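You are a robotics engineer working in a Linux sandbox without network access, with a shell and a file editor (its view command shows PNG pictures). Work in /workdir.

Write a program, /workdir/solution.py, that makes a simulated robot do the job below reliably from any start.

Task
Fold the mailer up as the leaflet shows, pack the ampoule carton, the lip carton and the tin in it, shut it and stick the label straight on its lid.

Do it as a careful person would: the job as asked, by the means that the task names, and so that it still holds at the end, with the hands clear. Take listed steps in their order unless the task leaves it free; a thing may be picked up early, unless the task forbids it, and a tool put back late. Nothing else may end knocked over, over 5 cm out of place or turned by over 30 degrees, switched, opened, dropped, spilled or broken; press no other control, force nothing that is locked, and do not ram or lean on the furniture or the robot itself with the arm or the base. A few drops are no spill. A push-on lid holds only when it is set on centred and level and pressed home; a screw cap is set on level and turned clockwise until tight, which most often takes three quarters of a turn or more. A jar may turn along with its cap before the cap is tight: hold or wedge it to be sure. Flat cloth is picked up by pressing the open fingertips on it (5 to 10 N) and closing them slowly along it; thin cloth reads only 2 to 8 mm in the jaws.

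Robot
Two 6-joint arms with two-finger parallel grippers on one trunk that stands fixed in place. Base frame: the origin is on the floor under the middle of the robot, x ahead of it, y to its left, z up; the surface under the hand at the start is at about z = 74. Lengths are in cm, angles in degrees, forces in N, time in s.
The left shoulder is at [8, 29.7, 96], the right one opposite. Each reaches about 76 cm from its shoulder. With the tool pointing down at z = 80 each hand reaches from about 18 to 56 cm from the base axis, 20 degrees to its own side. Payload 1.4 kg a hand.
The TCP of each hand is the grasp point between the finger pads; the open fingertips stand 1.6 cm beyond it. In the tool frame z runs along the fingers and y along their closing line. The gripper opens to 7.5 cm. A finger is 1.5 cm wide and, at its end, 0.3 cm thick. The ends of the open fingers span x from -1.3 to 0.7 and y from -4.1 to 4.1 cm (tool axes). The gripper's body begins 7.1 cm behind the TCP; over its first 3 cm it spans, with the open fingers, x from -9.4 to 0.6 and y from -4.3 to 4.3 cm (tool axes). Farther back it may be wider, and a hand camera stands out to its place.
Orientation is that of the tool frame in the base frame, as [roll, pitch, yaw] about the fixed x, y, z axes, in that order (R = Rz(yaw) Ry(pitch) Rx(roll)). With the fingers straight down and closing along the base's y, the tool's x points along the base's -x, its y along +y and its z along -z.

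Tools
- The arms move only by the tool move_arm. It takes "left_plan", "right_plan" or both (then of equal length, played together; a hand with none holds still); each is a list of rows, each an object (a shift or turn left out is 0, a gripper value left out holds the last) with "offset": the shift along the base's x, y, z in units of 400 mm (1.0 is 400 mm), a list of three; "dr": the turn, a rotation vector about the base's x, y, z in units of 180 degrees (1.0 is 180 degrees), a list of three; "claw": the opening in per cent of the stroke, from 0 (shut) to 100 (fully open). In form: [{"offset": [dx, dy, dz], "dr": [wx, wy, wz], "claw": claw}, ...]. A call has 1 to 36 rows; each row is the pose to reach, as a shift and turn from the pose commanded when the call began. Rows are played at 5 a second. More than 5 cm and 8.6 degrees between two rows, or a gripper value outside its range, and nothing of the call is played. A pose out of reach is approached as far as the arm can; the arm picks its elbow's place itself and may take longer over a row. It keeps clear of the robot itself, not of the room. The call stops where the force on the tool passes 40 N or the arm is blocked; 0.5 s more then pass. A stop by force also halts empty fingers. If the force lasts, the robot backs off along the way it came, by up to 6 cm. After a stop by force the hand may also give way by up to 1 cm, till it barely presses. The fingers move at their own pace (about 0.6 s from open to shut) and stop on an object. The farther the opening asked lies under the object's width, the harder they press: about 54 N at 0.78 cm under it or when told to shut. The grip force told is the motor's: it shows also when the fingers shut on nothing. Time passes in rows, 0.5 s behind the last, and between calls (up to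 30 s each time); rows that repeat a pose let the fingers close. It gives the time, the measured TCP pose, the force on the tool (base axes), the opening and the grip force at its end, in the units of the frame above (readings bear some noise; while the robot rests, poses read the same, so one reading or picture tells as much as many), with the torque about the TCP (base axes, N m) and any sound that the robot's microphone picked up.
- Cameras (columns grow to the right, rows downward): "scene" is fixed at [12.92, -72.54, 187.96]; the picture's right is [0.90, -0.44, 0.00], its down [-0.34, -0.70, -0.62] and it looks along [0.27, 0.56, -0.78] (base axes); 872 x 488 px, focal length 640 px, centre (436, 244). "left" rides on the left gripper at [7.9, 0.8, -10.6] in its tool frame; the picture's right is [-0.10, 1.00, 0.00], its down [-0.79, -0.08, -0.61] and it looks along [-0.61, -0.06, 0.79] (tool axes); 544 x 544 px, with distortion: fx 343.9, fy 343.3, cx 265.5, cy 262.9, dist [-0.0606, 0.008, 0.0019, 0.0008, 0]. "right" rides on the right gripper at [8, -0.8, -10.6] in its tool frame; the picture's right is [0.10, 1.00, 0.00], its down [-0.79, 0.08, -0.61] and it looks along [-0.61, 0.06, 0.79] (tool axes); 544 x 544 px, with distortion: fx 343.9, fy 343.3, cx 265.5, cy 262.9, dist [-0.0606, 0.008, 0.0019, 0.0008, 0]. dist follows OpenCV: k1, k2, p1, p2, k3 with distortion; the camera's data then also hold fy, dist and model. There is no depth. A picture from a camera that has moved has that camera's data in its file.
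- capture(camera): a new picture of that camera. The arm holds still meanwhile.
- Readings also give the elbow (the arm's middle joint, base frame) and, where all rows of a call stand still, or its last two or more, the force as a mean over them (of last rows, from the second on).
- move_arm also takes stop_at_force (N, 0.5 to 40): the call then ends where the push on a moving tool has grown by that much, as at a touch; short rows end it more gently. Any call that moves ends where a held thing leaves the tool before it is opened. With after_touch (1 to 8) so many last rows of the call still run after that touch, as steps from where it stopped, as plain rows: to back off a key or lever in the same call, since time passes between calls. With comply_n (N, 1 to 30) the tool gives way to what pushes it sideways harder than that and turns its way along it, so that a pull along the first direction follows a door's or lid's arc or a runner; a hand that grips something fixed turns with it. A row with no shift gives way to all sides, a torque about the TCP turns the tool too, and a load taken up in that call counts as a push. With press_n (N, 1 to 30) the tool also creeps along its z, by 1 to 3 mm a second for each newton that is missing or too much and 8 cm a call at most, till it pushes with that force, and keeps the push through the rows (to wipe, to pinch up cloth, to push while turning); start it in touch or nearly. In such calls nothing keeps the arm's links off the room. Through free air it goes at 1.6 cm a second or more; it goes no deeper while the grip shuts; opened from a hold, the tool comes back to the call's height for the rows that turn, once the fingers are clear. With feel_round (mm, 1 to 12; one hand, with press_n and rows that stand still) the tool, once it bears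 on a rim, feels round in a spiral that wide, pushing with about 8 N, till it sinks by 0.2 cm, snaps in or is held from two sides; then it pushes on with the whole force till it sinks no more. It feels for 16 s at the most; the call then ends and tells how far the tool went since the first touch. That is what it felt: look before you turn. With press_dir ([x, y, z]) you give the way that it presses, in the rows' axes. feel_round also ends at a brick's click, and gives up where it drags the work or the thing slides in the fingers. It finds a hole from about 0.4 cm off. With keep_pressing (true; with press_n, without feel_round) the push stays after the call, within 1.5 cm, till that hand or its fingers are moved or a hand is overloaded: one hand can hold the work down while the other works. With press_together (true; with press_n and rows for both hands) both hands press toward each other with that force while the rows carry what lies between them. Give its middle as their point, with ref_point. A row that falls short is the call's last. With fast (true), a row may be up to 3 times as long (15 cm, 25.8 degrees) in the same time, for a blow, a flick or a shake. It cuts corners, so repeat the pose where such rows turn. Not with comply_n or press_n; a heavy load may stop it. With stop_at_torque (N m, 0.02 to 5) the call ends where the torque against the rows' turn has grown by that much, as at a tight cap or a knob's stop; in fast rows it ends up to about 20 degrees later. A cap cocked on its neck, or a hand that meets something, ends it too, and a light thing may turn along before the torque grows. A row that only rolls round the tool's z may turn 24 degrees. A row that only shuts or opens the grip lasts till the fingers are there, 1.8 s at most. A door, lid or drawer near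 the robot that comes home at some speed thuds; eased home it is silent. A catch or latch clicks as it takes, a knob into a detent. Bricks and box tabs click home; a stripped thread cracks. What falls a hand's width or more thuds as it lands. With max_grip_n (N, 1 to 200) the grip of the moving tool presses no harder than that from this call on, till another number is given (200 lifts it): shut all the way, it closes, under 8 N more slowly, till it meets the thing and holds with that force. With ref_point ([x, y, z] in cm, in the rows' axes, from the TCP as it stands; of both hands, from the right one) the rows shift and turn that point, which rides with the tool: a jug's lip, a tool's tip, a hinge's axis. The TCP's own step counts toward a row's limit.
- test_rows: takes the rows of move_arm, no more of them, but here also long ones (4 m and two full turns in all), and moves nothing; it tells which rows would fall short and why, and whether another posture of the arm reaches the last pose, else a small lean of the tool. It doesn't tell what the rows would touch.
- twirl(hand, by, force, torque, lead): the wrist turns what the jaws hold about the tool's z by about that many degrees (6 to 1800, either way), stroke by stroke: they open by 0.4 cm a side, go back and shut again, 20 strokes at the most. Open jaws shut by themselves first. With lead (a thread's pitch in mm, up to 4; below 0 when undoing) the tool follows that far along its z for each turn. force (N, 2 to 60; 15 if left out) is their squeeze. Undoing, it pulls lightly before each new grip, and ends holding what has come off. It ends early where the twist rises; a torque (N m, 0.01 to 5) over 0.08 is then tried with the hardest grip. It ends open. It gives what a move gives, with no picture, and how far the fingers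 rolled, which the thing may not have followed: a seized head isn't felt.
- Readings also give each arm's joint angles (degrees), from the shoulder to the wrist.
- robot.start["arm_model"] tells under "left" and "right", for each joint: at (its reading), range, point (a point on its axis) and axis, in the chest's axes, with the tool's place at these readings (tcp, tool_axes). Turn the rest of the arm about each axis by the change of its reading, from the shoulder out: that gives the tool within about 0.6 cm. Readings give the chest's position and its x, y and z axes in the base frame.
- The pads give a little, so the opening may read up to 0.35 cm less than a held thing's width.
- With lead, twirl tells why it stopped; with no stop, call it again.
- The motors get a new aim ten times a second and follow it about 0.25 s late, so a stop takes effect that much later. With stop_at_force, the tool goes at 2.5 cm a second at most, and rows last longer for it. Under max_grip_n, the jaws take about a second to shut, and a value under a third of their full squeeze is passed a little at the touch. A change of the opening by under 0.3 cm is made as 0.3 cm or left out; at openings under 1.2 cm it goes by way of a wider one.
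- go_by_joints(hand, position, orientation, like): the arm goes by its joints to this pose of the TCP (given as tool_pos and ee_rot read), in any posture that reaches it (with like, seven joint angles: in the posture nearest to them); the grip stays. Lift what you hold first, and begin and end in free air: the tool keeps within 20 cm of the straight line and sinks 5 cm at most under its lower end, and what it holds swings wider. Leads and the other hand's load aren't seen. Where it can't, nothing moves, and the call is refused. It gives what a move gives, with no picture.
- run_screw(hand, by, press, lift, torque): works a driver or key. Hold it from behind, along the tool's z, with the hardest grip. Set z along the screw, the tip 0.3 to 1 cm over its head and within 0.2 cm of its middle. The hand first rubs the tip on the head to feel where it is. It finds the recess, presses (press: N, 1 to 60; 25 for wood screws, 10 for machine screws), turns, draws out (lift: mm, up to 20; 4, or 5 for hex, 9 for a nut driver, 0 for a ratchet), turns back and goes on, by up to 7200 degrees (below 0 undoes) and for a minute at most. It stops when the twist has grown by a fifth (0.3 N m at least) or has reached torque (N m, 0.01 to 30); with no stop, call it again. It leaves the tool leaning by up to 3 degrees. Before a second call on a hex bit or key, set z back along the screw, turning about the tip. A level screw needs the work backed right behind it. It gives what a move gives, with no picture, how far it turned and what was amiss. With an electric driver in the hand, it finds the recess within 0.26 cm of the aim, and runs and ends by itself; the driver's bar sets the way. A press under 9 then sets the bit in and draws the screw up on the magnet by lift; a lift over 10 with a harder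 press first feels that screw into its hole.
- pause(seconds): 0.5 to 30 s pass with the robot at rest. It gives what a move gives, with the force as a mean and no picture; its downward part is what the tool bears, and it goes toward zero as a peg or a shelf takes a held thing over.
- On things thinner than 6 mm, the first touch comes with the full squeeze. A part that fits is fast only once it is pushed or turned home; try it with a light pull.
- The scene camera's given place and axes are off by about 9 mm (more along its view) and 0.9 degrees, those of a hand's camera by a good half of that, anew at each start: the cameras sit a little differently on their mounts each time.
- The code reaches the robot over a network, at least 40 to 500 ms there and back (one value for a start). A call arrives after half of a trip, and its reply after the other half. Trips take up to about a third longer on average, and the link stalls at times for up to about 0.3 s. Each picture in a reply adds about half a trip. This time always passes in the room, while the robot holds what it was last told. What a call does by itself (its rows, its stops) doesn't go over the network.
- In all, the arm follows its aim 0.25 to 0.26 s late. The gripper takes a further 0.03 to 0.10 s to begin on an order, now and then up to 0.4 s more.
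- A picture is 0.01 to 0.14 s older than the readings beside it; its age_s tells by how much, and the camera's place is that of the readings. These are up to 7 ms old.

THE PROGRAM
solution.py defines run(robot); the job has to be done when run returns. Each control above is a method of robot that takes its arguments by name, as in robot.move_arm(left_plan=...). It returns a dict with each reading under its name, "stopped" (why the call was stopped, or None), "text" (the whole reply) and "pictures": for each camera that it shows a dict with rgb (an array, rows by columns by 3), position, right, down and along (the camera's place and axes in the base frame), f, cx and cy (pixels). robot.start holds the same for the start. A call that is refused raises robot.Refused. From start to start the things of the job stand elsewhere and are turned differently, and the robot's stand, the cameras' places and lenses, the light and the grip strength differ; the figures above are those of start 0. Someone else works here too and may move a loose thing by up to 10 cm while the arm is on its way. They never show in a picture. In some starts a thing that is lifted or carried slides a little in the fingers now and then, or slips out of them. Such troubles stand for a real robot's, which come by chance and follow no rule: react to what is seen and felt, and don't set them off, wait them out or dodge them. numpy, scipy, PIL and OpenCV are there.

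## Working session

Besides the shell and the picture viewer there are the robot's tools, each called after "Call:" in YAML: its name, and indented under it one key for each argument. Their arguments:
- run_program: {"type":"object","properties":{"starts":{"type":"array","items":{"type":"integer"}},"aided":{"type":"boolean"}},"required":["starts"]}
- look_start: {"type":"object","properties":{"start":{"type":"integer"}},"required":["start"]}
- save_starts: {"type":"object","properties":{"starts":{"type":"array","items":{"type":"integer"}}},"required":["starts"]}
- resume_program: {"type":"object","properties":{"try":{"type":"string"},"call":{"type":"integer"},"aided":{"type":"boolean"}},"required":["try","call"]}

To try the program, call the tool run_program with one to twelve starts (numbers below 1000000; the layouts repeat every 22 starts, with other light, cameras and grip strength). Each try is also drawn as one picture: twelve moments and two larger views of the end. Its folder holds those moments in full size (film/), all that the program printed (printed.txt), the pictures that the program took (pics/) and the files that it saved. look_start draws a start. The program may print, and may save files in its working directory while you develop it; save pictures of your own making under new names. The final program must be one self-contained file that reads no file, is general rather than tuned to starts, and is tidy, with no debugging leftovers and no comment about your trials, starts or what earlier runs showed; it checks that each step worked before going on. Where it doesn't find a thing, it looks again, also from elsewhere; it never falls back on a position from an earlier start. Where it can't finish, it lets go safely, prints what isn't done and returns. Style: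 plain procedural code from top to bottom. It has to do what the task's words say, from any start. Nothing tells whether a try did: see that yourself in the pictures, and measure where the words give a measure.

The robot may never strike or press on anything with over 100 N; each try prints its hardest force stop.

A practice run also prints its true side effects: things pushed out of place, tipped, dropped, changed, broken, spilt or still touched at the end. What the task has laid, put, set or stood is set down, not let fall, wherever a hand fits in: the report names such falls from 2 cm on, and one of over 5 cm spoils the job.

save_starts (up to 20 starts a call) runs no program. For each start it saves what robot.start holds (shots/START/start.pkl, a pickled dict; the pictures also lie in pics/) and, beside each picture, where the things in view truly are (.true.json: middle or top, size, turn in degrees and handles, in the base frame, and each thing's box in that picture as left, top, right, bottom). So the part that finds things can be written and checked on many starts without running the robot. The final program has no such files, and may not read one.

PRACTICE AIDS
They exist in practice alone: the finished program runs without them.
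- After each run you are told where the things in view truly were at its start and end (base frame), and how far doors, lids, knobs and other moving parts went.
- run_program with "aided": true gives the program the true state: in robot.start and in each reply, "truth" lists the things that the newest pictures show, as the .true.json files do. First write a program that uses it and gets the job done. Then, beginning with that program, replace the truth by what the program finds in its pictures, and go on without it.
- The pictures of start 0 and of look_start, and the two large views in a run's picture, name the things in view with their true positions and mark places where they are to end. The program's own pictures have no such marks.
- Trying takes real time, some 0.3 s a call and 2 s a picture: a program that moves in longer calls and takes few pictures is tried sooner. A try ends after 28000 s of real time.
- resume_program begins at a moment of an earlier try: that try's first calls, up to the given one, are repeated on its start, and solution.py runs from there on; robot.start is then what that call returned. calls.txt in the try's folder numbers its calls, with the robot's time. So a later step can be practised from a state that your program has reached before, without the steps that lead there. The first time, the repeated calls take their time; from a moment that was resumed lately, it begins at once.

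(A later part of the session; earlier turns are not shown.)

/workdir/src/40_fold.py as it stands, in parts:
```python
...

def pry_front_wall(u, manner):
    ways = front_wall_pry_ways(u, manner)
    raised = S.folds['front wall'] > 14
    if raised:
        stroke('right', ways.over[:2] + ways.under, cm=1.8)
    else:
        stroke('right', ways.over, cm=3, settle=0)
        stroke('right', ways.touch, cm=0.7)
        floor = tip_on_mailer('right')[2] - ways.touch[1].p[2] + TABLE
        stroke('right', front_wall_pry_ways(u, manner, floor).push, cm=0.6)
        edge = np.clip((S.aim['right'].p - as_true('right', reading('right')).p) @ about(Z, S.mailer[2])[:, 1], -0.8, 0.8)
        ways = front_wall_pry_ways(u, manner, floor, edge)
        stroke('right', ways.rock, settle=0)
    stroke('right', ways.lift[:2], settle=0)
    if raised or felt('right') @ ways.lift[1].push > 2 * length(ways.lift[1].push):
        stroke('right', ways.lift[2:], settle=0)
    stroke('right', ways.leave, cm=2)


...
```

```bash
cd /workdir && cat src/20_mailer.py
```

```text
# ---------------------------------------------------------------- the mailer

CARD = 0.3
FLOOR_U, FLOOR_V, WALL = 10.33, 5.65, 6.8
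EAR_U, TOP_U, INNER_U, FLAP_U = 10.0, 17.12, 17.8, 24.32
LID_V, TUCK_V, WING_U = 12.45, 23.38, 9.25
EAR = np.array([(EAR_U, 6.03), (15.1, 6.03), (15.1, 10.75), (12.7, 12.1), (EAR_U, 12.2)])
WING = np.array([(WING_U, 12.72), (10.2, 12.85), (11.4, 13.35), (13.05, 14.7), (15.02, 17.3), (15.02, 20.7), (WING_U, 22.85)])
NOTCH = np.array([(-1.15, 0), (-0.95, 0.55), (-0.55, 0.92), (0, 1.05), (0.55, 0.92), (0.95, 0.55), (1.15, 0)]) - (0, LID_V)
TAB = np.array([(FLAP_U, 1.85), (FLAP_U + 0.25, 2.2), (FLAP_U + 0.25, 3.65), (FLAP_U, 4.0)])

# A panel: the one it hangs on, a point of its hinge, the way it runs from there, and its flat outline.
Panel = namedtuple('Panel', 'parent hinge runs outline')


def rectangle(u0, u1, v0, v1):
    return np.array([(u0, v0), (u1, v0), (u1, v1), (u0, v1)])


def blank_panels():
    panels = {
        'floor': Panel(None, (0, 0), Y, rectangle(-FLOOR_U, FLOOR_U, -FLOOR_V, FLOOR_V)),
        'front wall': Panel('floor', (0, -FLOOR_V), -Y, np.vstack([rectangle(EAR_U, -EAR_U, -FLOOR_V, -LID_V)[[3, 0, 1, 2]], NOTCH])),
        'back wall': Panel('floor', (0, FLOOR_V), Y, rectangle(-EAR_U, EAR_U, FLOOR_V, LID_V)),
        'lid': Panel('back wall', (0, LID_V), Y, rectangle(-WING_U, WING_U, LID_V, TUCK_V)),
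        'tuck flap': Panel('lid', (0, TUCK_V), Y, np.array([(-8.75, TUCK_V), (8.75, TUCK_V), (8.75, 27.5), (8.2, 28.9),
                                                           (6.8, 29.5), (-6.8, 29.5), (-8.2, 28.9), (-8.75, 27.5)]))}
    for side, s in OUTWARD.items():
        for name, parent, hinge, outline in (
                ('front ear', 'front wall', EAR_U, EAR * (1, -1)),
                ('back ear', 'back wall', EAR_U, EAR),
                ('wing', 'lid', WING_U, WING),
                ('outer wall', 'floor', FLOOR_U, rectangle(FLOOR_U, TOP_U, -FLOOR_V, FLOOR_V)),
                ('wall top', side + ' outer wall', TOP_U, rectangle(TOP_U, INNER_U, -5.35, 5.35)),
                ('inner wall', side + ' wall top', INNER_U,
                 np.array([(INNER_U, -5.3), (FLAP_U, -5), *TAB[::-1] * (1, -1), *TAB, (FLAP_U, 5), (INNER_U, 5.3)]))):
            panels[f'{side} {name}'] = Panel(parent, (s * hinge, 0), s * X, outline * (s, 1))
    return panels


PANELS = blank_panels()
SLOTS = [rectangle(9.42, 9.88, 1.77, 4.12) * signs for signs in product((-1, 1), (-1, 1))]


def panel_frames(folds):
    """For each panel the turn and shift that take its flat outline to its place on the mailer."""
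    frames = {None: (np.eye(3), CARD / 2 * Z)}
    for name, panel in PANELS.items():
        R, t = frames[panel.parent]
        fold, hinge = about(np.cross(panel.runs, Z), folds.get(name, 0.0)), np.array([*panel.hinge, 0])
        frames[name] = R @ fold, t + R @ (hinge - fold @ hinge)
    return frames


def grid_in(outline, step):
    low, high = outline.min(0), outline.max(0)
    axes = [np.linspace(a, b, int(np.ceil((b - a) / step)) + 1) for a, b in zip(low, high)]
    contour = outline.astype(np.float32)
    return np.array([p for p in product(*axes) if cv2.pointPolygonTest(contour, p, True) > -0.2])


def along_outline(outline, step):
    return np.vstack([np.linspace(a, b, int(np.ceil(length(b - a) / step)), endpoint=False)
                      for a, b in zip(outline, np.roll(outline, -1, 0))])


PANEL_POINTS = {name: grid_in(panel.outline, 1.3) for name, panel in PANELS.items()}
BLANK_OUTLINE = np.pad(np.vstack([along_outline(panel.outline, 3) for panel in PANELS.values()]), ((0, 0), (0, 1)))


def placed(pose, points):
    """Points of a thing's own frame in the base frame, for its pose (x, y, yaw) on the table."""
    return np.asarray(points) @ about(Z, pose[2]).T + (pose[0], pose[1], TABLE)


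def mailer_points(folds, without=()):
    frames = panel_frames(folds)
    return placed(S.mailer, np.vstack([points @ frames[name][0][:, :2].T + frames[name][1]
                                       for name, points in PANEL_POINTS.items() if name not in without]))


def edge_height(name):
    R, t = panel_frames(S.folds)[name]
    return (PANEL_POINTS[name] @ R[:, :2].T + t)[:, 2].max()


def tool(lean=0, forward=0, yaw=0, spin=0):
    """Tool axes on the mailer. At zero the fingers point down and close along u, with the camera in front.

    The hand leans out to its own side and the fingers point forward; a spin of 90 puts the camera outside.
    """
    return about(Z, -yaw) @ about(Y, lean) @ about(X, forward) @ about(Z, spin + 90) @ TOOL_DOWN


def at(hand, place, R, gap=0.0, push=(0, 0, 0), finger=None, pose=None):
    """A waypoint on the mailer, mirrored for the left hand.

    With finger (a direction), it is the tip of the finger on that side that comes to the place.
    """
    place = np.array(place, float)
    if finger is not None:
        place -= np.sign(R[:, 1] @ finger) * gap / 2 * R[:, 1]
    pose = S.mailer if pose is None else pose
    to_base = about(Z, pose[2]) @ np.diag([OUTWARD[hand], 1, 1])
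    return Way(placed(pose, np.zeros(3)) + to_base @ place, to_base @ R @ np.diag([1, OUTWARD[hand], 1]), to_base @ np.array(push, float), gap)


def dip(R):
    """How far the lowest corner of the shut fingers lies under the middle of their tips."""
    return 0.5 * abs(R[2, 0]) + 0.3 * abs(R[2, 1])


def tip_on_mailer(hand):
    offset = as_true(hand, reading(hand)).p - placed(S.mailer, np.zeros(3))
    return offset @ about(Z, S.mailer[2]) * (OUTWARD[hand], 1, 1)


# ---------------------------------------------------------------- choosing postures and routes

CLUTTER_TOP, FEEDER_TOP = 1.5, 7.5
SIZES = {'feeder': (13.5, 13.3), 'label': (8.5, 11)}


def obstacles(without=(), sweeps=()):
    """Points of all that stands on the table, with the mailer also in the given further states of folding."""
    clouds = [mailer_points({**S.folds, **folds}, without) for folds in ({}, *sweeps)]
    for name, (width, depth) in SIZES.items():
        if name in S.places and name not in without:
            top = grid_in(rectangle(-width / 2, width / 2, -depth / 2, depth / 2), 1.5)
            clouds += [placed(S.places[name], np.c_[top, np.full(len(top), z)]) for z in np.arange(FEEDER_TOP + 0.8, 4, -1.4)]
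    if 'clutter' not in without:
        clouds.append(S.clutter + CLUTTER_TOP * Z)
    points = np.vstack([*clouds, shoulder('left') - 50 * X])
    return cKDTree(points[points[:, 2] > TABLE + 0.9])


def swept(hand, ways, berth=0.0):
    """The balls that the arm fills along these waypoints, as it stands and as it is commanded, with a berth round its wrist."""
    dense = filled({hand: list(ways)}, 3, 10)[hand]
    (q, commanded, strain), gaps = loaded_joints(hand, dense), [w.gap for w in dense]
    centres, radii = arm_balls(hand, q, gaps, S.error[hand])
    q, centres = np.vstack([q, commanded]), np.vstack([centres, arm_balls(hand, commanded, gaps, NO_ERROR)[0]])
    radii[:len(ARM_BALLS)] += berth * (ARM_BALLS[:, 0] == 2)
    trees = {radius: cKDTree(centres[:, radii == radius].reshape(-1, 3)) for radius in np.unique(radii)}
    return SimpleNamespace(q=q, centres=centres, radii=radii, real=len(dense), strain=strain, trees=trees)


def room_for(arm, cloud, other):
    """For each step, the least room between an arm and the table, the things on it, the robot's body and the other arm."""
    centres = arm.centres[:arm.real]
    rooms = [(cloud.query(centres, distance_upper_bound=9)[0] - arm.radii).min(1),
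             (centres[..., 2] - TABLE - arm.radii)[:, :len(ARM_BALLS)].min(1)]
    ahead, above = arm.centres[:, 5:, 0] - BEAM[0], arm.centres[:, 5:, 2] - BEAM[1]
    own = [np.hypot(np.maximum(ahead, 0), np.maximum(above, 0)) + np.minimum(np.maximum(ahead, above), 0) - arm.radii[5:],
           length(abs(arm.centres[:, 14:, :2]) - shoulder('left')[:2]) - SHOULDER_RADIUS - arm.radii[14:]]
    for radius, tree in other.trees.items() if other else ():
        own.append(tree.query(arm.centres, distance_upper_bound=radius + 10)[0] - arm.radii - radius - 1)
    return np.concatenate([*rooms, np.hstack(own).min(1) - S.wariness]).reshape(-1, arm.real).min(0)


def trouble(hand, ways, cloud, other):
    """A cost that grows as the waypoints near the joints' limits, a stretched arm, a strained wrist or a collision."""
    arm = swept(hand, ways)
    margin = limit_margin(arm.q)
    if margin < 1:
        return 1000 - margin
    room = room_for(arm, cloud, other).min()
    return (max(7 - margin, 0) + 0.015 * max(55 - arm.q[:, 2].min(), 0) ** 2 + 0.3 * max(arm.strain - 13, 0)
            + max(arm.strain - MOST_STRAIN, 0) + 4 * max(1.5 - room, 0) + 30 * max(0.3 - room, 0))


def standing(hand):
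    return swept(hand, [S.aim[hand]])


def cheapest(candidates, rough, further, most=None):
    """The candidate with the least sum of a rough cost and a further one that takes long to work out, and that sum."""
    best, least = None, np.inf
    for cost, candidate in sorted(((rough(candidate), candidate) for candidate in candidates), key=lambda pair: pair[0])[:most]:
        if cost >= least:
            break
        cost += further(candidate)
        if cost < least:
            best, least = candidate, cost
    return best, least


def choose(hand, make, cloud, other, **choices):
    """The arguments for make whose waypoints are the least trouble. Of each choice the first is liked best."""
    def arguments(ranks):
        return {name: values[rank] for (name, values), rank in zip(choices.items(), ranks)}
    best, least = cheapest(product(*(range(len(values)) for values in choices.values())), lambda ranks: 0.5 * sum(ranks),
                           lambda ranks: trouble(hand, make(**arguments(ranks)), cloud, other))
    if least >= 1000:
        raise Failed(f'the {hand} hand finds no posture for its work')
    return arguments(best)


def by_joints(hand, nodes):
    """Waypoints that lead from node to node evenly in all joints."""
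    q = joints_of(hand, nodes, S.error[hand])
    ways = []
    for k, node in enumerate(nodes[1:]):
        if 0 in (k, len(nodes) - 2 - k) and length(node.p - nodes[k].p) == 0:
            continue
        count = steps_between(nodes[k], node, 3, 6)
        inner = tip_poses(hand, np.linspace(q[k], q[k + 1], count + 1), S.error[hand])
        gaps = np.linspace(nodes[k].gap, node.gap, count + 1)
        ways += [Way(p, R, np.zeros(3), gap) for p, R, gap in zip(*inner, gaps)][1:-1] + [node]
    return ways


def parked(hand, gap):
    return Way(np.array([31, -27.0 * OUTWARD[hand], TABLE + 20]), TOOL_DOWN, np.zeros(3), gap)


def travel(hand, goal, **options):
    """Goes through free air by the most direct route that keeps clear."""
    here = shifted(S.aim[hand], 0)
    cloud, other, out = obstacles(), standing(OTHER[hand]), -OUTWARD[hand] * Y
    detours = [0 * Z, 5 * Z, 5 * out + 2 * Z, 3 * Z - 6 * X, 11 * Z, 7 * out + 3 * Z - 8 * X, 9 * Z - 7 * X, 12 * out + 6 * Z - 4 * X,
               2 * Z - 17 * X]

    def route(first, last):
        return by_joints(hand, [here, shifted(here, first), shifted(goal, last), goal])

    def crowding(pair):
        arm = swept(hand, [here, *route(*pair)])
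        if limit_margin(arm.q) <= -2:
            return np.inf
        room = room_for(arm, cloud, other)
        return (np.maximum(3 - room, 0) ** 2).sum() + 30 * max(0.5 - room.min(), 0) + max(3 - limit_margin(arm.q), 0)
    best = cheapest(product(detours, detours), lambda pair: 0.15 * length(np.array(pair)).sum(), crowding)[0]
    if best is None:
        raise Failed(f'the {hand} hand finds no way to its work')
    stroke(hand, route(*best), cm=4, degrees=8, **options)
    true_up(hand)


def park(hand):
    travel(hand, parked(hand, S.aim[hand].gap))


def arrive(goals):
    """Brings both hands to their goals, the one first that the other is less in the way of."""
    cloud = obstacles()
    costs = {hand: trouble(hand, [goal], cloud, standing(OTHER[hand])) for hand, goal in goals.items()}
    order = sorted(goals, key=costs.get)
    if costs[order[0]] > 6:
        park(order[1])
    for hand in order:
        travel(hand, goals[hand])
```

```bash
cd /workdir && for r in runs/078_start* runs/077_start* runs/076_start*; do [ -f $r/log.txt ] || continue; echo "=== $r"; grep -E "^==|pry_front|hold_down|TEXT|PRINT" $r/log.txt | awk '/fold_front_ear/{exit} {print}' | grep -vE "^==" | sed 's/the force on the tool passed its limit.*//; s/pry_front_wall/pry/; s/err [-0-9. ]* F/F/' | cut -c1-100 | awk 'NR==2 || (NR>=6 && NR<=8)' ; done
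```

```text
=== runs/078_start1
#35 hold_down l tip 8.8 4.0 0.1 F -2 2 22 g0.0 | 38.2,-7.0,-89 t0 
#40 pry r tip -5.8 -9.0 1.5 F -3 -4 1 g6.06 | 38.4,-7.2,-88 t0 fw:5
#41 pry r tip -4.9 -8.9 5.1 F 5 -15 -0 g3.3 | 39.2,-7.4,-84 t9 bw:9 fw:17 low:2
#42 pry r tip -5.4 -11.0 9.8 F -2 0 -4 g5.96 | 39.0,-7.4,-85 t0 
=== runs/078_start10
#57 hold_down l tip 0.3 3.7 0.0 F -0 1 24 g0.0 | 38.7,7.2,-89 t0 
#62 pry r tip 2.2 -9.2 1.5 F -7 -0 -4 g6.08 | 38.7,7.2,-89 t0 fw:5
   TEXT stopped in row 2 (left hand): 
   TEXT stopped in row 5 (left hand): 
=== runs/078_start11
#57 hold_down l tip 8.8 3.7 -0.2 F 0 3 23 g0.0 | 37.7,-7.3,-90 t0 
#62 pry r tip -6.0 -9.0 1.5 F -3 -4 -1 g6.05 | 37.8,-7.4,-89 t0 fw:5
#63 pry r tip -5.6 -5.4 7.0 F -0 -5 -2 g3.22 | 38.2,-7.6,-87 t1 fw:74
#64 pry r tip -5.4 -11.0 9.9 F 1 -2 -2 g6.0 | 38.2,-7.6,-87 t0 fw:34
=== runs/078_start12
#37 hold_down l tip 6.9 4.1 0.1 F 2 0 24 g0.0 | 40.8,-3.8,-87 t0 
#42 pry r tip -4.0 -8.8 0.6 F -3 -2 -2 g6.07 | 41.1,-3.9,-86 t0 fw:3
#43 pry r tip -3.7 -5.6 6.2 F 2 -5 -2 g3.24 | 41.3,-4.0,-85 t0 fw:70
#44 pry r tip -3.2 -11.1 9.7 F 2 -3 -3 g6.02 | 41.3,-4.0,-85 t0 fw:32
=== runs/078_start14
#36 hold_down l tip 8.6 4.5 2.3 F 2 -6 2 g0.0 | 37.8,-12.2,-90 t0 
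#41 pry r tip -5.5 -9.3 0.7 F 2 -11 7 g6.06 | 37.8,-12.2,-90 t0 
#42 pry r tip -6.1 -9.0 1.4 F -2 -4 -0 g6.05 | 38.0,-12.3,-89 t0 fw:5
#43 pry r tip -5.7 -5.4 6.7 F 3 -7 -1 g3.21 | 38.5,-12.5,-86 t0 fw:73
=== runs/078_start15
#47 hold_down l tip 8.6 3.8 0.0 F -1 3 22 g0.0 | 37.2,-5.2,-91 t0 
#52 pry r tip -5.7 -9.0 1.6 F -0 -6 2 g6.05 | 37.3,-5.2,-91 t0 fw:5
#53 pry r tip -5.3 -6.5 6.3 F 0 -6 -4 g3.19 | 37.7,-5.4,-89 t0 fw:62
#54 pry r tip -5.4 -11.1 9.7 F 0 -0 -2 g5.96 | 37.7,-5.4,-89 t0 fw:31
=== runs/078_start2
#61 hold_down l tip 8.8 4.0 0.2 F -0 1 24 g0.0 | 36.6,-6.5,-93 t0 
#66 pry r tip -6.1 -9.0 1.5 F -1 -4 3 g6.07 | 36.8,-6.7,-92 t0 fw:5
#67 pry r tip -4.8 -8.8 5.1 F 3 -11 -2 g3.26 | 37.7,-7.1,-87 t8 bw:8 fw:21 low:2
   TEXT stopped in row 3 (left hand): 
=== runs/078_start4
#27 hold_down l tip 0.3 4.2 0.1 F 0 0 23 g0.0 | 38.1,0.5,-86 t0 
#32 pry r tip 2.1 -9.0 1.5 F -3 -4 0 g6.05 | 38.1,0.5,-86 t0 fw:5
#33 pry r tip 2.3 -8.5 5.8 F 3 -13 1 g3.27 | 38.3,0.5,-85 t6 bw:6 fw:33 low:2
#34 pry r tip 3.1 -10.9 9.8 F -1 -0 -3 g6.0 | 38.3,0.5,-85 t0 fw:23
=== runs/078_start5
#77 hold_down l tip 8.6 4.0 0.2 F 2 -1 27 g0.0 | 41.2,-7.0,-89 t0 
#82 pry r tip -5.2 -9.2 0.8 F 2 -8 7 g6.04 | 41.2,-7.0,-89 t0 
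   TEXT  ['right hand out of reach, approached as far as the arm can: row 1 (row 1: the arm would me
   TEXT  ['right hand out of reach, approached as far as the arm can: row 1 (row 1: the arm would me
=== runs/078_start6
#46 hold_down l tip 8.8 4.0 0.2 F 0 3 23 g0.0 | 37.1,-9.4,-92 t0 
#51 pry r tip -5.9 -9.0 0.6 F -2 -4 -2 g6.04 | 37.5,-9.6,-90 t0 
#52 pry r tip -4.7 -9.0 4.3 F 3 -11 -3 g3.19 | 38.4,-10.0,-86 t8 bw:8 fw:19 low:2
#53 pry r tip -5.3 -10.9 9.8 F -1 0 -3 g6.04 | 38.3,-10.0,-86 t0 fw:3
=== runs/078_start7
#26 hold_down l tip 4.9 4.7 2.5 F 1 -4 3 g0.0 | 42.7,-1.4,-89 t0 
   TEXT  ['right hand out of reach, approached as far as the arm can: row 4 (row 4: the arm would me
#32 pry r tip -1.3 -9.4 0.8 F 3 -9 6 g6.05 | 42.7,-1.4,-89 t0 
   TEXT  ['right hand out of reach, approached as far as the arm can: row 1 (row 1: the arm would me
=== runs/078_start8
#37 hold_down l tip 0.2 3.9 0.2 F 1 1 24 g0.0 | 36.6,2.9,-92 t0 
#42 pry r tip 2.4 -9.2 1.6 F -2 -5 2 g6.05 | 36.6,2.9,-92 t0 fw:5
#43 pry r tip 2.5 -5.4 7.1 F 1 -5 -4 g3.14 | 36.8,2.8,-92 t0 fw:76
#44 pry r tip 3.3 -11.0 9.8 F -1 -1 -2 g6.02 | 36.8,2.8,-92 t0 fw:36
=== runs/077_start21
=== runs/076_start11
```

```bash
cd /workdir && cat src/45_walls.py src/42_slide.py
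```

```text
# ---------------------------------------------------------------- the back wall and the double side walls

def back_wall_ways(hand, start, end):
    """The fingers take the standing back ear from above and turn with it round the back wall's hinge."""
    def way(angle, gap=0.0, back_off=0.0):
        R = tool(0, max(angle - start, 2 * back_off))
        pinch = np.array([EAR_U + 0.2, FLOOR_V, CARD / 2]) + about(X, angle) @ (0, 4.9, 2.9)
        return at(hand, pinch + (1.2 - back_off) * R[:, 2], R, gap)
    return SimpleNamespace(take=[way(start, 4, 7), way(start, 4, 4), way(start, 4)],
                           carry=[way(angle) for angle in np.linspace(start, end, 9)],
                           back=[way(angle) for angle in np.linspace(end, 0.5 * (end - 5), 4)],
                           leave=[way(0.5 * (end - 5), 4), way(0.5 * (end - 5), 4, 7)])


def back_wall_path(hand):
    return joined(back_wall_ways(hand, min(S.folds['back wall'], 27), 63)) + joined(back_wall_ways(hand, 27, 86))


def raise_back_wall(hand):
    """Raises the back wall in two goes, as the wrist cannot turn far enough in one, and keeps hold of it."""
    hold_down(OTHER[hand], [(3, -1), (5, -1), (1, -1)], back_wall_path(hand), [{'back wall': angle} for angle in (30, 60, 75, 88)], (0, 0, -8))
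    for end in (63, 86)[int(S.folds['back wall'] > 18):]:
        stroke(hand, back_wall_ways(hand, S.folds['back wall'], end).take[:1], cm=2.5)
        look(hand, {'back wall': (S.folds['back wall'],)}, STILL)
        ways = back_wall_ways(hand, S.folds['back wall'], end)
        stroke(hand, ways.take, cm=2)
        pinch(hand, 'back ear', 40)
        stroke(hand, ways.carry, degrees=5)
        if end < 80:
            stroke(hand, ways.back)
            grip(hand, 4)
            stroke(hand, ways.leave, cm=2.5)
        S.folds['back wall'] = end if end > 80 else 26
    let_go(OTHER[hand])


def lift_side_flap(hand):
    S.unsure = side_of(hand)[:3]
    postures = [tool(0, forward, yaw) for yaw in (0, 15) for forward in (5, 12, 18)]
    pry_up(hand, hand + ' inner wall', Flap(np.array([17.5, 0, 0]), X, FLAP_U - 17.5), postures, [(3, 0), (5, 0), (1, 0)])
    stroke(hand, [shifted(S.aim[hand], 5 * Z)], cm=2.5, settle=0)
    let_go(OTHER[hand])


# The hand that rolls a side wall keeps at this place along it, with its fingers tilted forward, clear of the lid's wing.
ROLL_V, ROLL_TILT = 3.2, 45


def roll_ways(hand, tilt):
    """The shut fingers raise the side flap; then one holds the outer wall while the other leads the inner wall down."""
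    flap = Flap(np.array([FLOOR_U, ROLL_V, 0]), X, FLAP_U - FLOOR_U)

    def behind(angle, radius, lean, gap):
        R = tool(lean, np.interp(angle, (25, 72), (tilt, ROLL_TILT)))
        return at(hand, round_hinge(flap, angle, radius, lowest=0.65), R, gap, finger=Z)

    def astride(outer, inner):
        across = np.array(inner) - outer
        R = tool(np.degrees(np.arctan2(across[1], -across[0])), ROLL_TILT)
        return at(hand, ((outer[0] + inner[0]) / 2, ROLL_V, (outer[1] + inner[1]) / 2), R, length(across))
    return SimpleNamespace(
        enter=[behind(25, 18, 45, 0), behind(0, 16, 45, 0), behind(0, 12, 45, 0)],
        carry=[behind(20, 11.3, 50, 0), behind(40, 10.8, 58, 2.5), behind(55, 10.6, 62, 5), behind(72, 10.6, 62, 7.3),
               behind(88, 10.6, 62, 7.3), astride((10.5, 3.6), (7.2, 10.2))],
        roll=[astride((10.45, 3.6), (6.1, 8.8)), astride((10.45, 3.6), (5.7, 7.1)), astride((10.45, 3.6), (6, 5.4)),
              astride((10.45, 3.4), (6.8, 3.7)), seating_way(hand, 3.4), seating_way(hand, 1.5)])


def seating_way(hand, gap, down=0, lean=0):
    """The fingers lie astride the double wall, so low down that the palm comes onto its top. A lean swings their tips outward."""
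    u = FLOOR_U + 0.1 - max(gap, 0.9) / 2 + 0.09 * lean
    return at(hand, (u, ROLL_V, 1.4 if down else 2), tool(-lean, ROLL_TILT), gap, (0, 0, -down))


def seating_steps():
    """Opening, squeeze, push and lean of the tries at seating the tabs: these slide in only while they are held lightly."""
    steps = [(0, 200, 0, 0)]
    for squeeze in (7, 11, 5, 15):
        steps += [(1.5, 200, 6, 0), (0, squeeze, 4, 0), (0, squeeze, 26, 0), (1.4, 200, 27, 0), (0.92, 200, 27, 0), (0.5, 200, 27, 0)]
        if squeeze > 10:
            steps += [(1.5, 200, 6, 6), (1.5, 200, 26, 6), (1.5, 200, 26, 0), (0, 200, 0, 0), (1.4, 200, 0, 0), (0.92, 200, 0, 0), (0.92, 200, 24, 0)]
    return steps


def roll_strokes(hand):
    return hand, [joined(roll_ways(hand, tilt)) for tilt in (28, 18)]


def plan_roll(hand, other):
    return choose(hand, lambda tilt: joined(roll_ways(hand, tilt)), obstacles(without=side_of(hand)), other, tilt=(28, 24, 20, 15))['tilt']


def roll_side(hand, tilt):
    """The palm presses on the rolled wall while the fingers, squeezing lightly, bring its tabs over the floor's slots."""
    parts = side_of(hand)
    S.unsure = parts[:3] + ['back wall', 'right back ear'] * (hand == 'left')
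    travel(hand, roll_ways(hand, tilt).enter[0])
    look(hand)
    ways, clicks = roll_ways(hand, tilt), S.clicks
    stroke(hand, ways.enter, cm=1.8)
    stroke(hand, ways.carry + ways.roll)
    S.folds.update(zip(parts, (48, 35, 55)))
    S.bears_at[hand] = PALM
    for gap, squeeze, down, lean in seating_steps():
        if S.clicks == clicks:
            stroke(hand, [seating_way(hand, gap, down, lean)], cm=0.7, settle=2 if gap else 6, max_grip_n=squeeze)
    if S.clicks > clicks:
        S.latched.add(hand)
    stroke(hand, [seating_way(hand, 1.4, 5)], max_grip_n=200)
    S.bears_at[hand] = 0
    if hand not in S.latched:
        raise Failed(f'the tabs of the {hand} wall did not click home')
    S.folds.update(zip(parts, (90, 90, 90, 90, 90)))
    S.unsure = []


def build_left_wall():
    """The right hand holds the back wall up by its ear until the left side wall holds it."""
    survey()
    make_room(unfit_for_left_wall, strokes=[('right', [back_wall_path('right')]), roll_strokes('left')])
    if edge_height('left inner wall') < RAISED:
        lift_side_flap('left')
    S.unsure = ['back wall', 'right back ear']
    raise_back_wall('right')
    stroke('right', [S.aim['right']._replace(push=-9 * Z)])
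    roll_side('left', plan_roll('left', standing('right')))
    stroke('right', [shifted(S.aim['right'], 0)])
    grip('right', 3)
    here = S.aim['right']
    stroke('right', [shifted(here, 3 * Z - 4 * here.R[:, 2]), shifted(here, 8 * Z - 6 * here.R[:, 2])], cm=2)
    release('left', back=8)
    look('right', {'back wall': (87,), 'right back ear': (90,)})


def build_right_wall():
    survey()
    make_room(unfit_for_right_wall, unfit_for_lid, strokes=[roll_strokes('right')])
    if edge_height('right inner wall') < RAISED:
        lift_side_flap('right')
    tilt = plan_roll('right', None)
    hold_side_wall('left', joined(roll_ways('right', tilt)))
    roll_side('right', tilt)
    release('left')
    release('right', back=8)
    look('right')


def fold_next():
    """Takes the next step of folding the box. Tells whether there was one left."""
    ears = [(hand, end) for end in ('front', 'back') for hand in HANDS[::-1] if S.folds[f'{hand} {end} ear'] < 68 and not S.latched]
    if S.folds['front wall'] < 74:
        fold_front_wall()
    elif ears:
        (fold_front_ear if ears[0][1] == 'front' else fold_back_ear)(ears[0][0])
    elif 'left' not in S.latched:
        build_left_wall()
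    elif 'right' not in S.latched:
        build_right_wall()
    else:
        return False
    return True


# ---------------------------------------------------------------- holding and sliding the mailer by its walls

def side_of(hand):
    return [f'{hand} {name}' for name in ('outer wall', 'wall top', 'inner wall', 'front ear', 'back ear')]


def pinch(hand, name, force=200):
    grip(hand, 0, force, wait=0.2)
    if reading(hand).gap < 0.1:
        raise Failed(f'the {hand} hand missed the {name}')


def release(hand, gap=3, back=7):
    stroke(hand, [shifted(S.aim[hand], 0)], settle=0)
    grip(hand, gap)
    stroke(hand, [shifted(S.aim[hand], back * Z)], cm=2.5, settle=0)


def hold_front_wall(hand, avoid):
    """Takes the front wall from above, sets it a little short of upright and presses it on the table."""
    def make(u, lean):
        R = about(X, 4) @ tool(lean, spin=90)
        return [at(hand, (u, -FLOOR_V - 0.25, z), R, gap, (0, 0, -down))
                for z, gap, down in ((10, 4, 0), (7, 4, 0), (4.5, 3, 0), (4.5, 0, 0), (4.5, 0, 14))]
    chosen = choose(hand, make, obstacles(without=['front wall']), swept(OTHER[hand], avoid), u=(3.5, 5, 6.2), lean=(15, 25, 35))
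    arrive({hand: make(**chosen)[0], OTHER[hand]: avoid[0]})
    look(hand)
    ways = make(**chosen)
    stroke(hand, ways[:3], cm=2.5)
    pinch(hand, 'front wall')
    stroke(hand, ways[4:])


def hold_side_wall(hand, avoid):
    """Pinches a finished side wall from above and presses it on the table."""
    def make(forward, v):
        return [at(hand, (FLOOR_U - 0.35, v, z), tool(0, forward), gap, (0, 0, -down))
                for z, gap, down in ((10.5, 3.4, 0), (7.5, 3.4, 0), (2.8, 3.4, 0), (2.8, 0, 0), (2.8, 0, 10))]
    chosen = choose(hand, make, obstacles(without=side_of(hand)), swept(OTHER[hand], avoid), forward=(28, 24, 20, 34, 15), v=(-0.5, -2))
    arrive({hand: make(**chosen)[0], OTHER[hand]: avoid[0]})
    look(hand)
    ways = make(**chosen)
    stroke(hand, ways[:3], cm=2)
    pinch(hand, 'side wall')
    stroke(hand, ways[4:])


def moved(way, pose, target):
    """A waypoint that has gone along with the mailer from one pose to another."""
    turn = about(Z, target[2] - pose[2])
    return Way(placed(target, np.zeros(3)) + turn @ (way.p - placed(pose, np.zeros(3))), turn @ way.R, turn @ way.push, way.gap)


def slide_box(target):
    """Slides the mailer toward the target pose by a wall that stands."""
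    hand = 'left' if target[1] + S.mailer[1] > 0 or S.latched == {'left'} else 'right'
    (hold_side_wall if hand in S.latched else hold_front_wall)(hand, [parked(OTHER[hand], S.aim[OTHER[hand]].gap)])
    held, target = S.aim[hand]._replace(push=-2 * Z), np.r_[target[:2], S.mailer[2] + np.clip(wrap(target[2] - S.mailer[2]), -30, 30)]
    stroke(hand, [held, moved(held, S.mailer, target)])
    S.mailer = target
    release(hand)
    look(hand)


def make_room(unfit, *later, strokes=()):
    """Unless it lies well enough, slides the mailer to where it suits the next work and, if that can be, the later work.

    Each of the strokes of the next work is a hand and the lists of waypoints that it may choose from.
    """
    frames, cloud, first = panel_frames(S.folds), obstacles(without=NAMES[1:]), S.mailer
    outline = np.vstack([along_outline(panel.outline, 3) @ frames[name][0][:, :2].T + frames[name][1] for name, panel in PANELS.items()])
    poses = np.array([*product(np.arange(BEST_X - 2, BEST_X + 6), np.arange(-21, 25, 1.5), (-110, -100, -90, -80, -70))])

    def rough(pose):
        return (unfit(pose) + 3 * max(1.5 - room_at(placed(pose, outline)).min(), 0) + 0.5 * max(abs(wrap(pose[2] + 90)) - 20, 0)
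                + 4 * too_near(pose, S.edge + (0 if 'right' in S.latched else 2), (-FLOOR_U, FLOOR_U), -FLOOR_V))

    def hampered(pose):
        return sum(min(trouble(hand, [moved(way, first, pose) for way in ways], cloud, None) for ways in options) for hand, options in strokes)
    for bearable in (3, 6):
        cost = rough(S.mailer) + hampered(S.mailer)
        if cost > bearable:
            best = cheapest(poses, lambda pose: rough(pose) + min(0.4 * sum(other(pose) for other in later), 4) + askew(pose), hampered, 150)[0]
            if cost > rough(best) + hampered(best) + bearable:
                slide_box(best)
```

```bash
cd /workdir && grep -n "^==" runs/079_start9/log.txt; awk '/build_left_wall t=/{p=1} p' runs/079_start9/log.txt | cut -c1-200 | head -70
```

```text
14:== 012_fold_front_wall t=18.8
86:== 061_fold_front_ear_right t=102.1
118:== 091_fold_front_ear_left t=140.0
149:== 120_fold_back_ear_right t=176.2
181:== 149_fold_back_ear_left t=226.7
218:== 183_build_left_wall t=285.7
287:== 244_fold_back_ear_right t=392.0
321:== 275_fold_back_ear_right t=453.2
342:== 293_fold_back_ear_right t=490.5
== 183_build_left_wall t=285.7
#186 cap l 38.0,-4.4,-91 t0 fw:85 rbe:96 rfe:93
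#187 cap r 38.0,-4.4,-91 t0 fw:85 rbe:96 rfe:93
#190 cap l 38.0,-4.4,-91 t0 fw:85 lfe:92 rbe:96 rfe:93
#191 cap r 38.0,-4.4,-91 t0 fw:85 lfe:92 rbe:96 rfe:93
#194 cap l 38.0,-4.4,-91 t0 fw:85 lfe:92 rbe:96 rfe:93
#195 cap r 38.0,-4.4,-91 t0 fw:85 lfe:92 rbe:96 rfe:93
   fit r ok sh 0.56 st 0.01 n1250 cam 0.0 0.1 M 38.2 -4.7 -90 (d 0.2 -0.3 0.7)
   fit l ok sh 0.52 st 0.02 n1204 cam 0.1 0.1 M 38.2 -4.9 -90 (d 0.2 -0.5 0.7)
   fit l ok sh 0.64 st 0.00 n831 cam 0.0 0.0 M 38.2 -4.9 -90 (d 0.2 -0.5 0.6)
   fit r ok sh 0.60 st 0.00 n796 cam 0.0 0.1 M 38.3 -4.9 -90 (d 0.3 -0.5 0.8)
   fit r ok sh 0.47 st 0.01 n781 cam 0.1 0.2 M 38.2 -5.0 -90 (d 0.2 -0.6 0.6)
   fit l ok sh 0.62 st 0.04 n526 cam 0.1 0.2 M 38.1 -4.8 -90 (d 0.1 -0.4 0.8)
   label True [ 42.42 -36.81 -91.38] [ 42.1 -36.4 -92. ]
  room unfit_for_left_wall [ 38.12  -4.82 -90.19] -> [ 38.12  -4.82 -90.19] unfit 0.2 (0 s)
#198 cap r 38.0,-4.4,-91 t0 fw:85 lfe:92 rbe:96 rfe:93
   fit r ok sh 0.53 st 0.02 n1729 cam 0.0 0.2 M 38.8 -4.7 -90 (d 0.8 -0.3 0.6)
#199 hold_down r tip 3.1 0.0 2.2 err 0.1 0.0 -0.1 F 0 -2 2 g0.0 | 38.0,-4.4,-91 t0 fw:85 lfe:92 rbe:96 rfe:93
#200 hold_down r tip 3.5 -0.2 0.2 err 0.5 -0.2 -0.1 F 0 -1 24 g0.0 | 38.0,-4.4,-91 t0 fw:85 lfe:92 rbe:96 rfe:93
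#201 pry_up l tip 25.9 -0.3 2.6 err -0.0 -0.3 -0.4 F -0 0 1 g0.0 | 38.0,-4.4,-91 t0 fw:85 rbe:96 rfe:93
#202 cap l 38.0,-4.4,-91 t0 fw:85 rbe:96 rfe:93
   fit l ok sh 0.56 st 0.00 n632 cam 0.1 0.1 M 38.6 -4.7 -90 (d 0.6 -0.3 0.9)
#203 pry l tip 26.1 -0.5 -0.1 err 0.2 -0.5 -0.1 F -1 1 9 g0.0 | 38.0,-4.4,-91 t0 fw:85 rbe:96 rfe:93
#204 pry l tip 24.0 -0.3 0.0 err -0.6 -0.3 0.2 F 6 -7 1 g0.0 | 38.0,-4.4,-91 t0 fw:85 rbe:95 rfe:93
#205 pry l tip 19.8 -0.2 5.4 err -1.9 -0.2 0.2 F 1 1 -3 g0.0 | 38.0,-4.4,-91 t0 fw:85 lfe:92 liw:4 lwT:3 rbe:95 rfe:93
#206 pry l tip 26.0 -0.4 2.8 err 0.1 -0.4 -0.2 F 2 0 3 g0.0 | 38.0,-4.4,-91 t0 fw:85 liw:4 lwT:3 rbe:95 rfe:93
#207 cap l 38.0,-4.4,-91 t0 fw:85 liw:4 lwT:3 rbe:95 rfe:93
   fit l ok sh 0.59 st 0.00 n631 cam 0.1 0.1 M 38.5 -4.9 -90 (d 0.5 -0.5 0.6) liw:7/4
#208 pry l tip 25.9 -0.4 -0.1 err -0.0 -0.4 -0.1 F -0 2 10 g0.0 | 38.0,-4.4,-91 t0 fw:85 liw:4 lwT:3 rbe:95 rfe:93
#209 pry l tip 24.1 -0.3 -0.0 err -0.5 -0.3 0.1 F 8 -4 2 g0.0 | 38.0,-4.5,-91 t0 fw:85 liw:4 lwT:2 rbe:95 rfe:93
#210 pry l tip 21.2 -0.3 5.2 err -0.7 -0.3 -0.1 F 6 -4 0 g0.0 | 38.0,-4.5,-91 t0 fw:85 lfe:92 liw:36 lwT:22 rbe:95 rfe:93
#211 pry l tip 26.1 -0.5 2.6 err 0.2 -0.5 -0.4 F -1 4 1 g0.0 | 38.0,-4.5,-91 t0 fw:85 liw:13 lwT:6 rbe:95 rfe:93
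#212 cap l 38.0,-4.5,-91 t0 fw:85 liw:13 lwT:6 rbe:95 rfe:93
   fit l ok sh 0.60 st 0.00 n571 cam 0.0 0.0 M 38.5 -5.0 -90 (d 0.5 -0.5 0.6) liw:19/13
#213 lift_side_flap l tip 25.9 -0.2 8.2 err -0.1 -0.2 0.2 F 1 -2 -3 g0.0 | 38.0,-4.5,-91 t0 fw:85 lfe:92 liw:13 lwT:6 rbe:95 rfe:93
#217 cap l 38.0,-4.5,-91 t0 fw:85 lbe:95 lfe:92 rbe:95 rfe:93
   fit l ok sh 0.55 st 0.01 n1573 cam 0.0 0.1 M 38.8 -5.3 -90 (d 0.8 -0.8 0.8)
#218 hold_down l tip 5.0 -1.5 2.0 err 0.0 -0.5 -0.3 F -2 1 1 g0.0 | 38.0,-4.5,-91 t0 fw:85 lbe:95 lfe:92 lwT:6 rbe:95 rfe:93
#219 hold_down l tip 5.1 -1.5 0.3 err 0.1 -0.5 -0.1 F -1 -1 12 g0.0 | 38.0,-4.5,-91 t0 fw:85 lbe:95 lfe:92 lwT:6 rbe:95 rfe:93
#220 raise_back_wall r tip 10.1 9.3 8.2 err -0.1 0.1 -0.3 F 2 -5 -0 g4.0 | 38.0,-4.5,-91 t0 fw:85 lbe:95 lfe:92 lwT:6 rbe:95 rfe:93
#221 cap r 38.0,-4.5,-91 t0 fw:85 lbe:95 lfe:92 lwT:6 rbe:95 rfe:93
   fit r ok sh 0.65 st 0.00 n634 cam 0.1 0.2 M 38.8 -5.1 -90 (d 0.8 -0.6 0.9) bw:-2/0
#222 raise_back_wall r tip 10.5 10.3 1.3 err 0.3 -0.3 -0.4 F -3 3 0 g4.0 | 38.0,-4.5,-91 t0 fw:85 lbe:95 lfe:92 lwT:6 rbe:95
#223 pinch r tip 9.9 10.9 1.0 err -0.3 0.2 -0.7 F -0 -2 -0 g0.22 | 38.0,-4.5,-91 t0 fw:85 lbe:95 lfe:92 lwT:6 rbe:89
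#224 raise_back_wall r tip 10.4 6.0 4.5 err 0.2 -0.4 -0.8 F 1 2 1 g0.22 | 37.5,-4.8,-94 t0 bw:63 fw:85 lbe:95 lfe:92 rbe:86 rfe:93
#225 raise_back_wall r tip 10.5 8.7 3.2 err 0.3 -0.4 -0.8 F 2 -5 -0 g0.22 | 37.6,-4.8,-93 t0 bw:30 fw:85 lbe:95 lfe:92 rbe:88 rfe:93
#226 raise_back_wall r tip 10.4 8.9 3.4 err 0.2 -0.3 -0.7 F 2 -1 0 g4.0 | 37.6,-4.7,-93 t0 bw:24 fw:85 lbe:95 lfe:92 lwT:6 rbe:88 rfe:93
#227 raise_back_wall r tip 10.4 5.6 9.9 err 0.2 0.1 -0.1 F -2 5 -1 g4.0 | 37.6,-4.7,-93 t0 bw:24 fw:85 lbe:95 lfe:92 lwT:6 rbe:88 rfe:93
#228 raise_back_wall r tip 10.5 7.2 10.2 err 0.3 -0.2 -0.3 F 2 -5 1 g4.0 | 37.7,-4.8,-93 t0 bw:24 fw:85 lbe:95 lfe:92 lwT:6 rbe:88 rfe:93
#229 cap r 37.7,-4.8,-93 t0 bw:24 fw:85 lbe:95 lfe:92 lwT:6 rbe:88 rfe:93
   fit r BAD sh 0.09 st 0.09 n722 cam 0.0 0.0 M 38.8 -5.1 -90 (d 1.1 -0.3 2.9) bw:22/24
PRINT Trying again, as the mailer is not as expected.
#230 back_off l tip 4.6 -1.7 0.5 err -0.2 -0.0 0.2 F 0 1 2 g0.0 | 37.7,-4.8,-93 t0 bw:24 fw:85 lbe:95 lfe:92 lwT:6 rbe:88 rfe:93
#230 back_off r tip 10.5 7.3 10.2 err -0.0 0.1 0.0 F 0 -1 -0 g5.74 | 37.7,-4.8,-93 t0 bw:24 fw:85 lbe:95 lfe:92 lwT:6 rbe:88 rfe:93
#231 back_off r tip 10.6 7.2 18.9 err 0.0 -0.0 -0.3 F 2 -5 -4 g5.74 | 37.7,-4.8,-93 t0 bw:24 fw:85 lbe:95 lfe:92 liw:13 lwT:6 rbe:88 rfe:93
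#232 back_off l tip 4.9 -1.8 9.2 err 0.1 -0.1 -0.1 F 1 0 -3 g0.0 | 38.1,-4.8,-93 t22 bw:24 fw:81 lbe:95 lfe:92 liw:13 lwT:6 rbe:88 rfe:93
#235 cap l 38.0,-4.8,-93 t23 fw:80 liw:13 lwT:6 rbe:88 rfe:92
#236 cap r 38.0,-4.8,-93 t23 fw:80 liw:13 lwT:6 rbe:88 rfe:92
#239 cap l 38.0,-4.8,-93 t23 fw:80 lfe:92 liw:13 lwT:6 rbe:88 rfe:92
#240 cap r 38.0,-4.8,-93 t23 fw:80 lfe:92 liw:13 lwT:6 rbe:88 rfe:92
#243 cap l 38.0,-4.8,-93 t23 fw:80 lfe:92 liw:13 lwT:6 rbe:88 rfe:92
#244 cap r 38.0,-4.8,-93 t23 fw:80 lfe:92 liw:13 lwT:6 rbe:88 rfe:92
   fit r BAD sh 0.22 st 0.12 n1205 cam 0.0 0.0 M 40.4 -4.7 -92 (d 2.4 0.1 1.0) bw:-6/23 rbe:88/88
   fit l BAD sh 0.19 st 0.12 n1167 cam 0.0 0.0 M 40.5 -6.1 268 (d 2.5 -1.3 0.8) bw:-9/23 rbe:-1/88
   fit l BAD sh 0.21 st 0.07 n1045 cam 0.0 0.1 M 38.9 -6.3 270 (d 0.9 -1.5 2.7) bw:-6/23 rbe:94/88
   fit r ok sh 0.23 st 0.05 n1007 cam 0.0 0.1 M 39.2 -3.6 -92 (d 1.2 1.2 1.3) bw:-8/23 rbe:49/88
   fit r BAD sh 0.19 st 0.10 n827 cam 0.1 0.2 M 39.4 -3.5 -91 (d 1.4 1.3 1.6) bw:-8/23 rbe:42/88
   fit l BAD sh 0.13 st 0.33 n426 cam 0.0 0.1 M 39.2 -3.7 -92 (d 1.2 1.1 1.2) bw:-4/23 rbe:49/88
   label True [ 42.48 -36.71 -91.87] [ 42.1 -36.4 -92. ]
== 244_fold_back_ear_right t=392.0
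```

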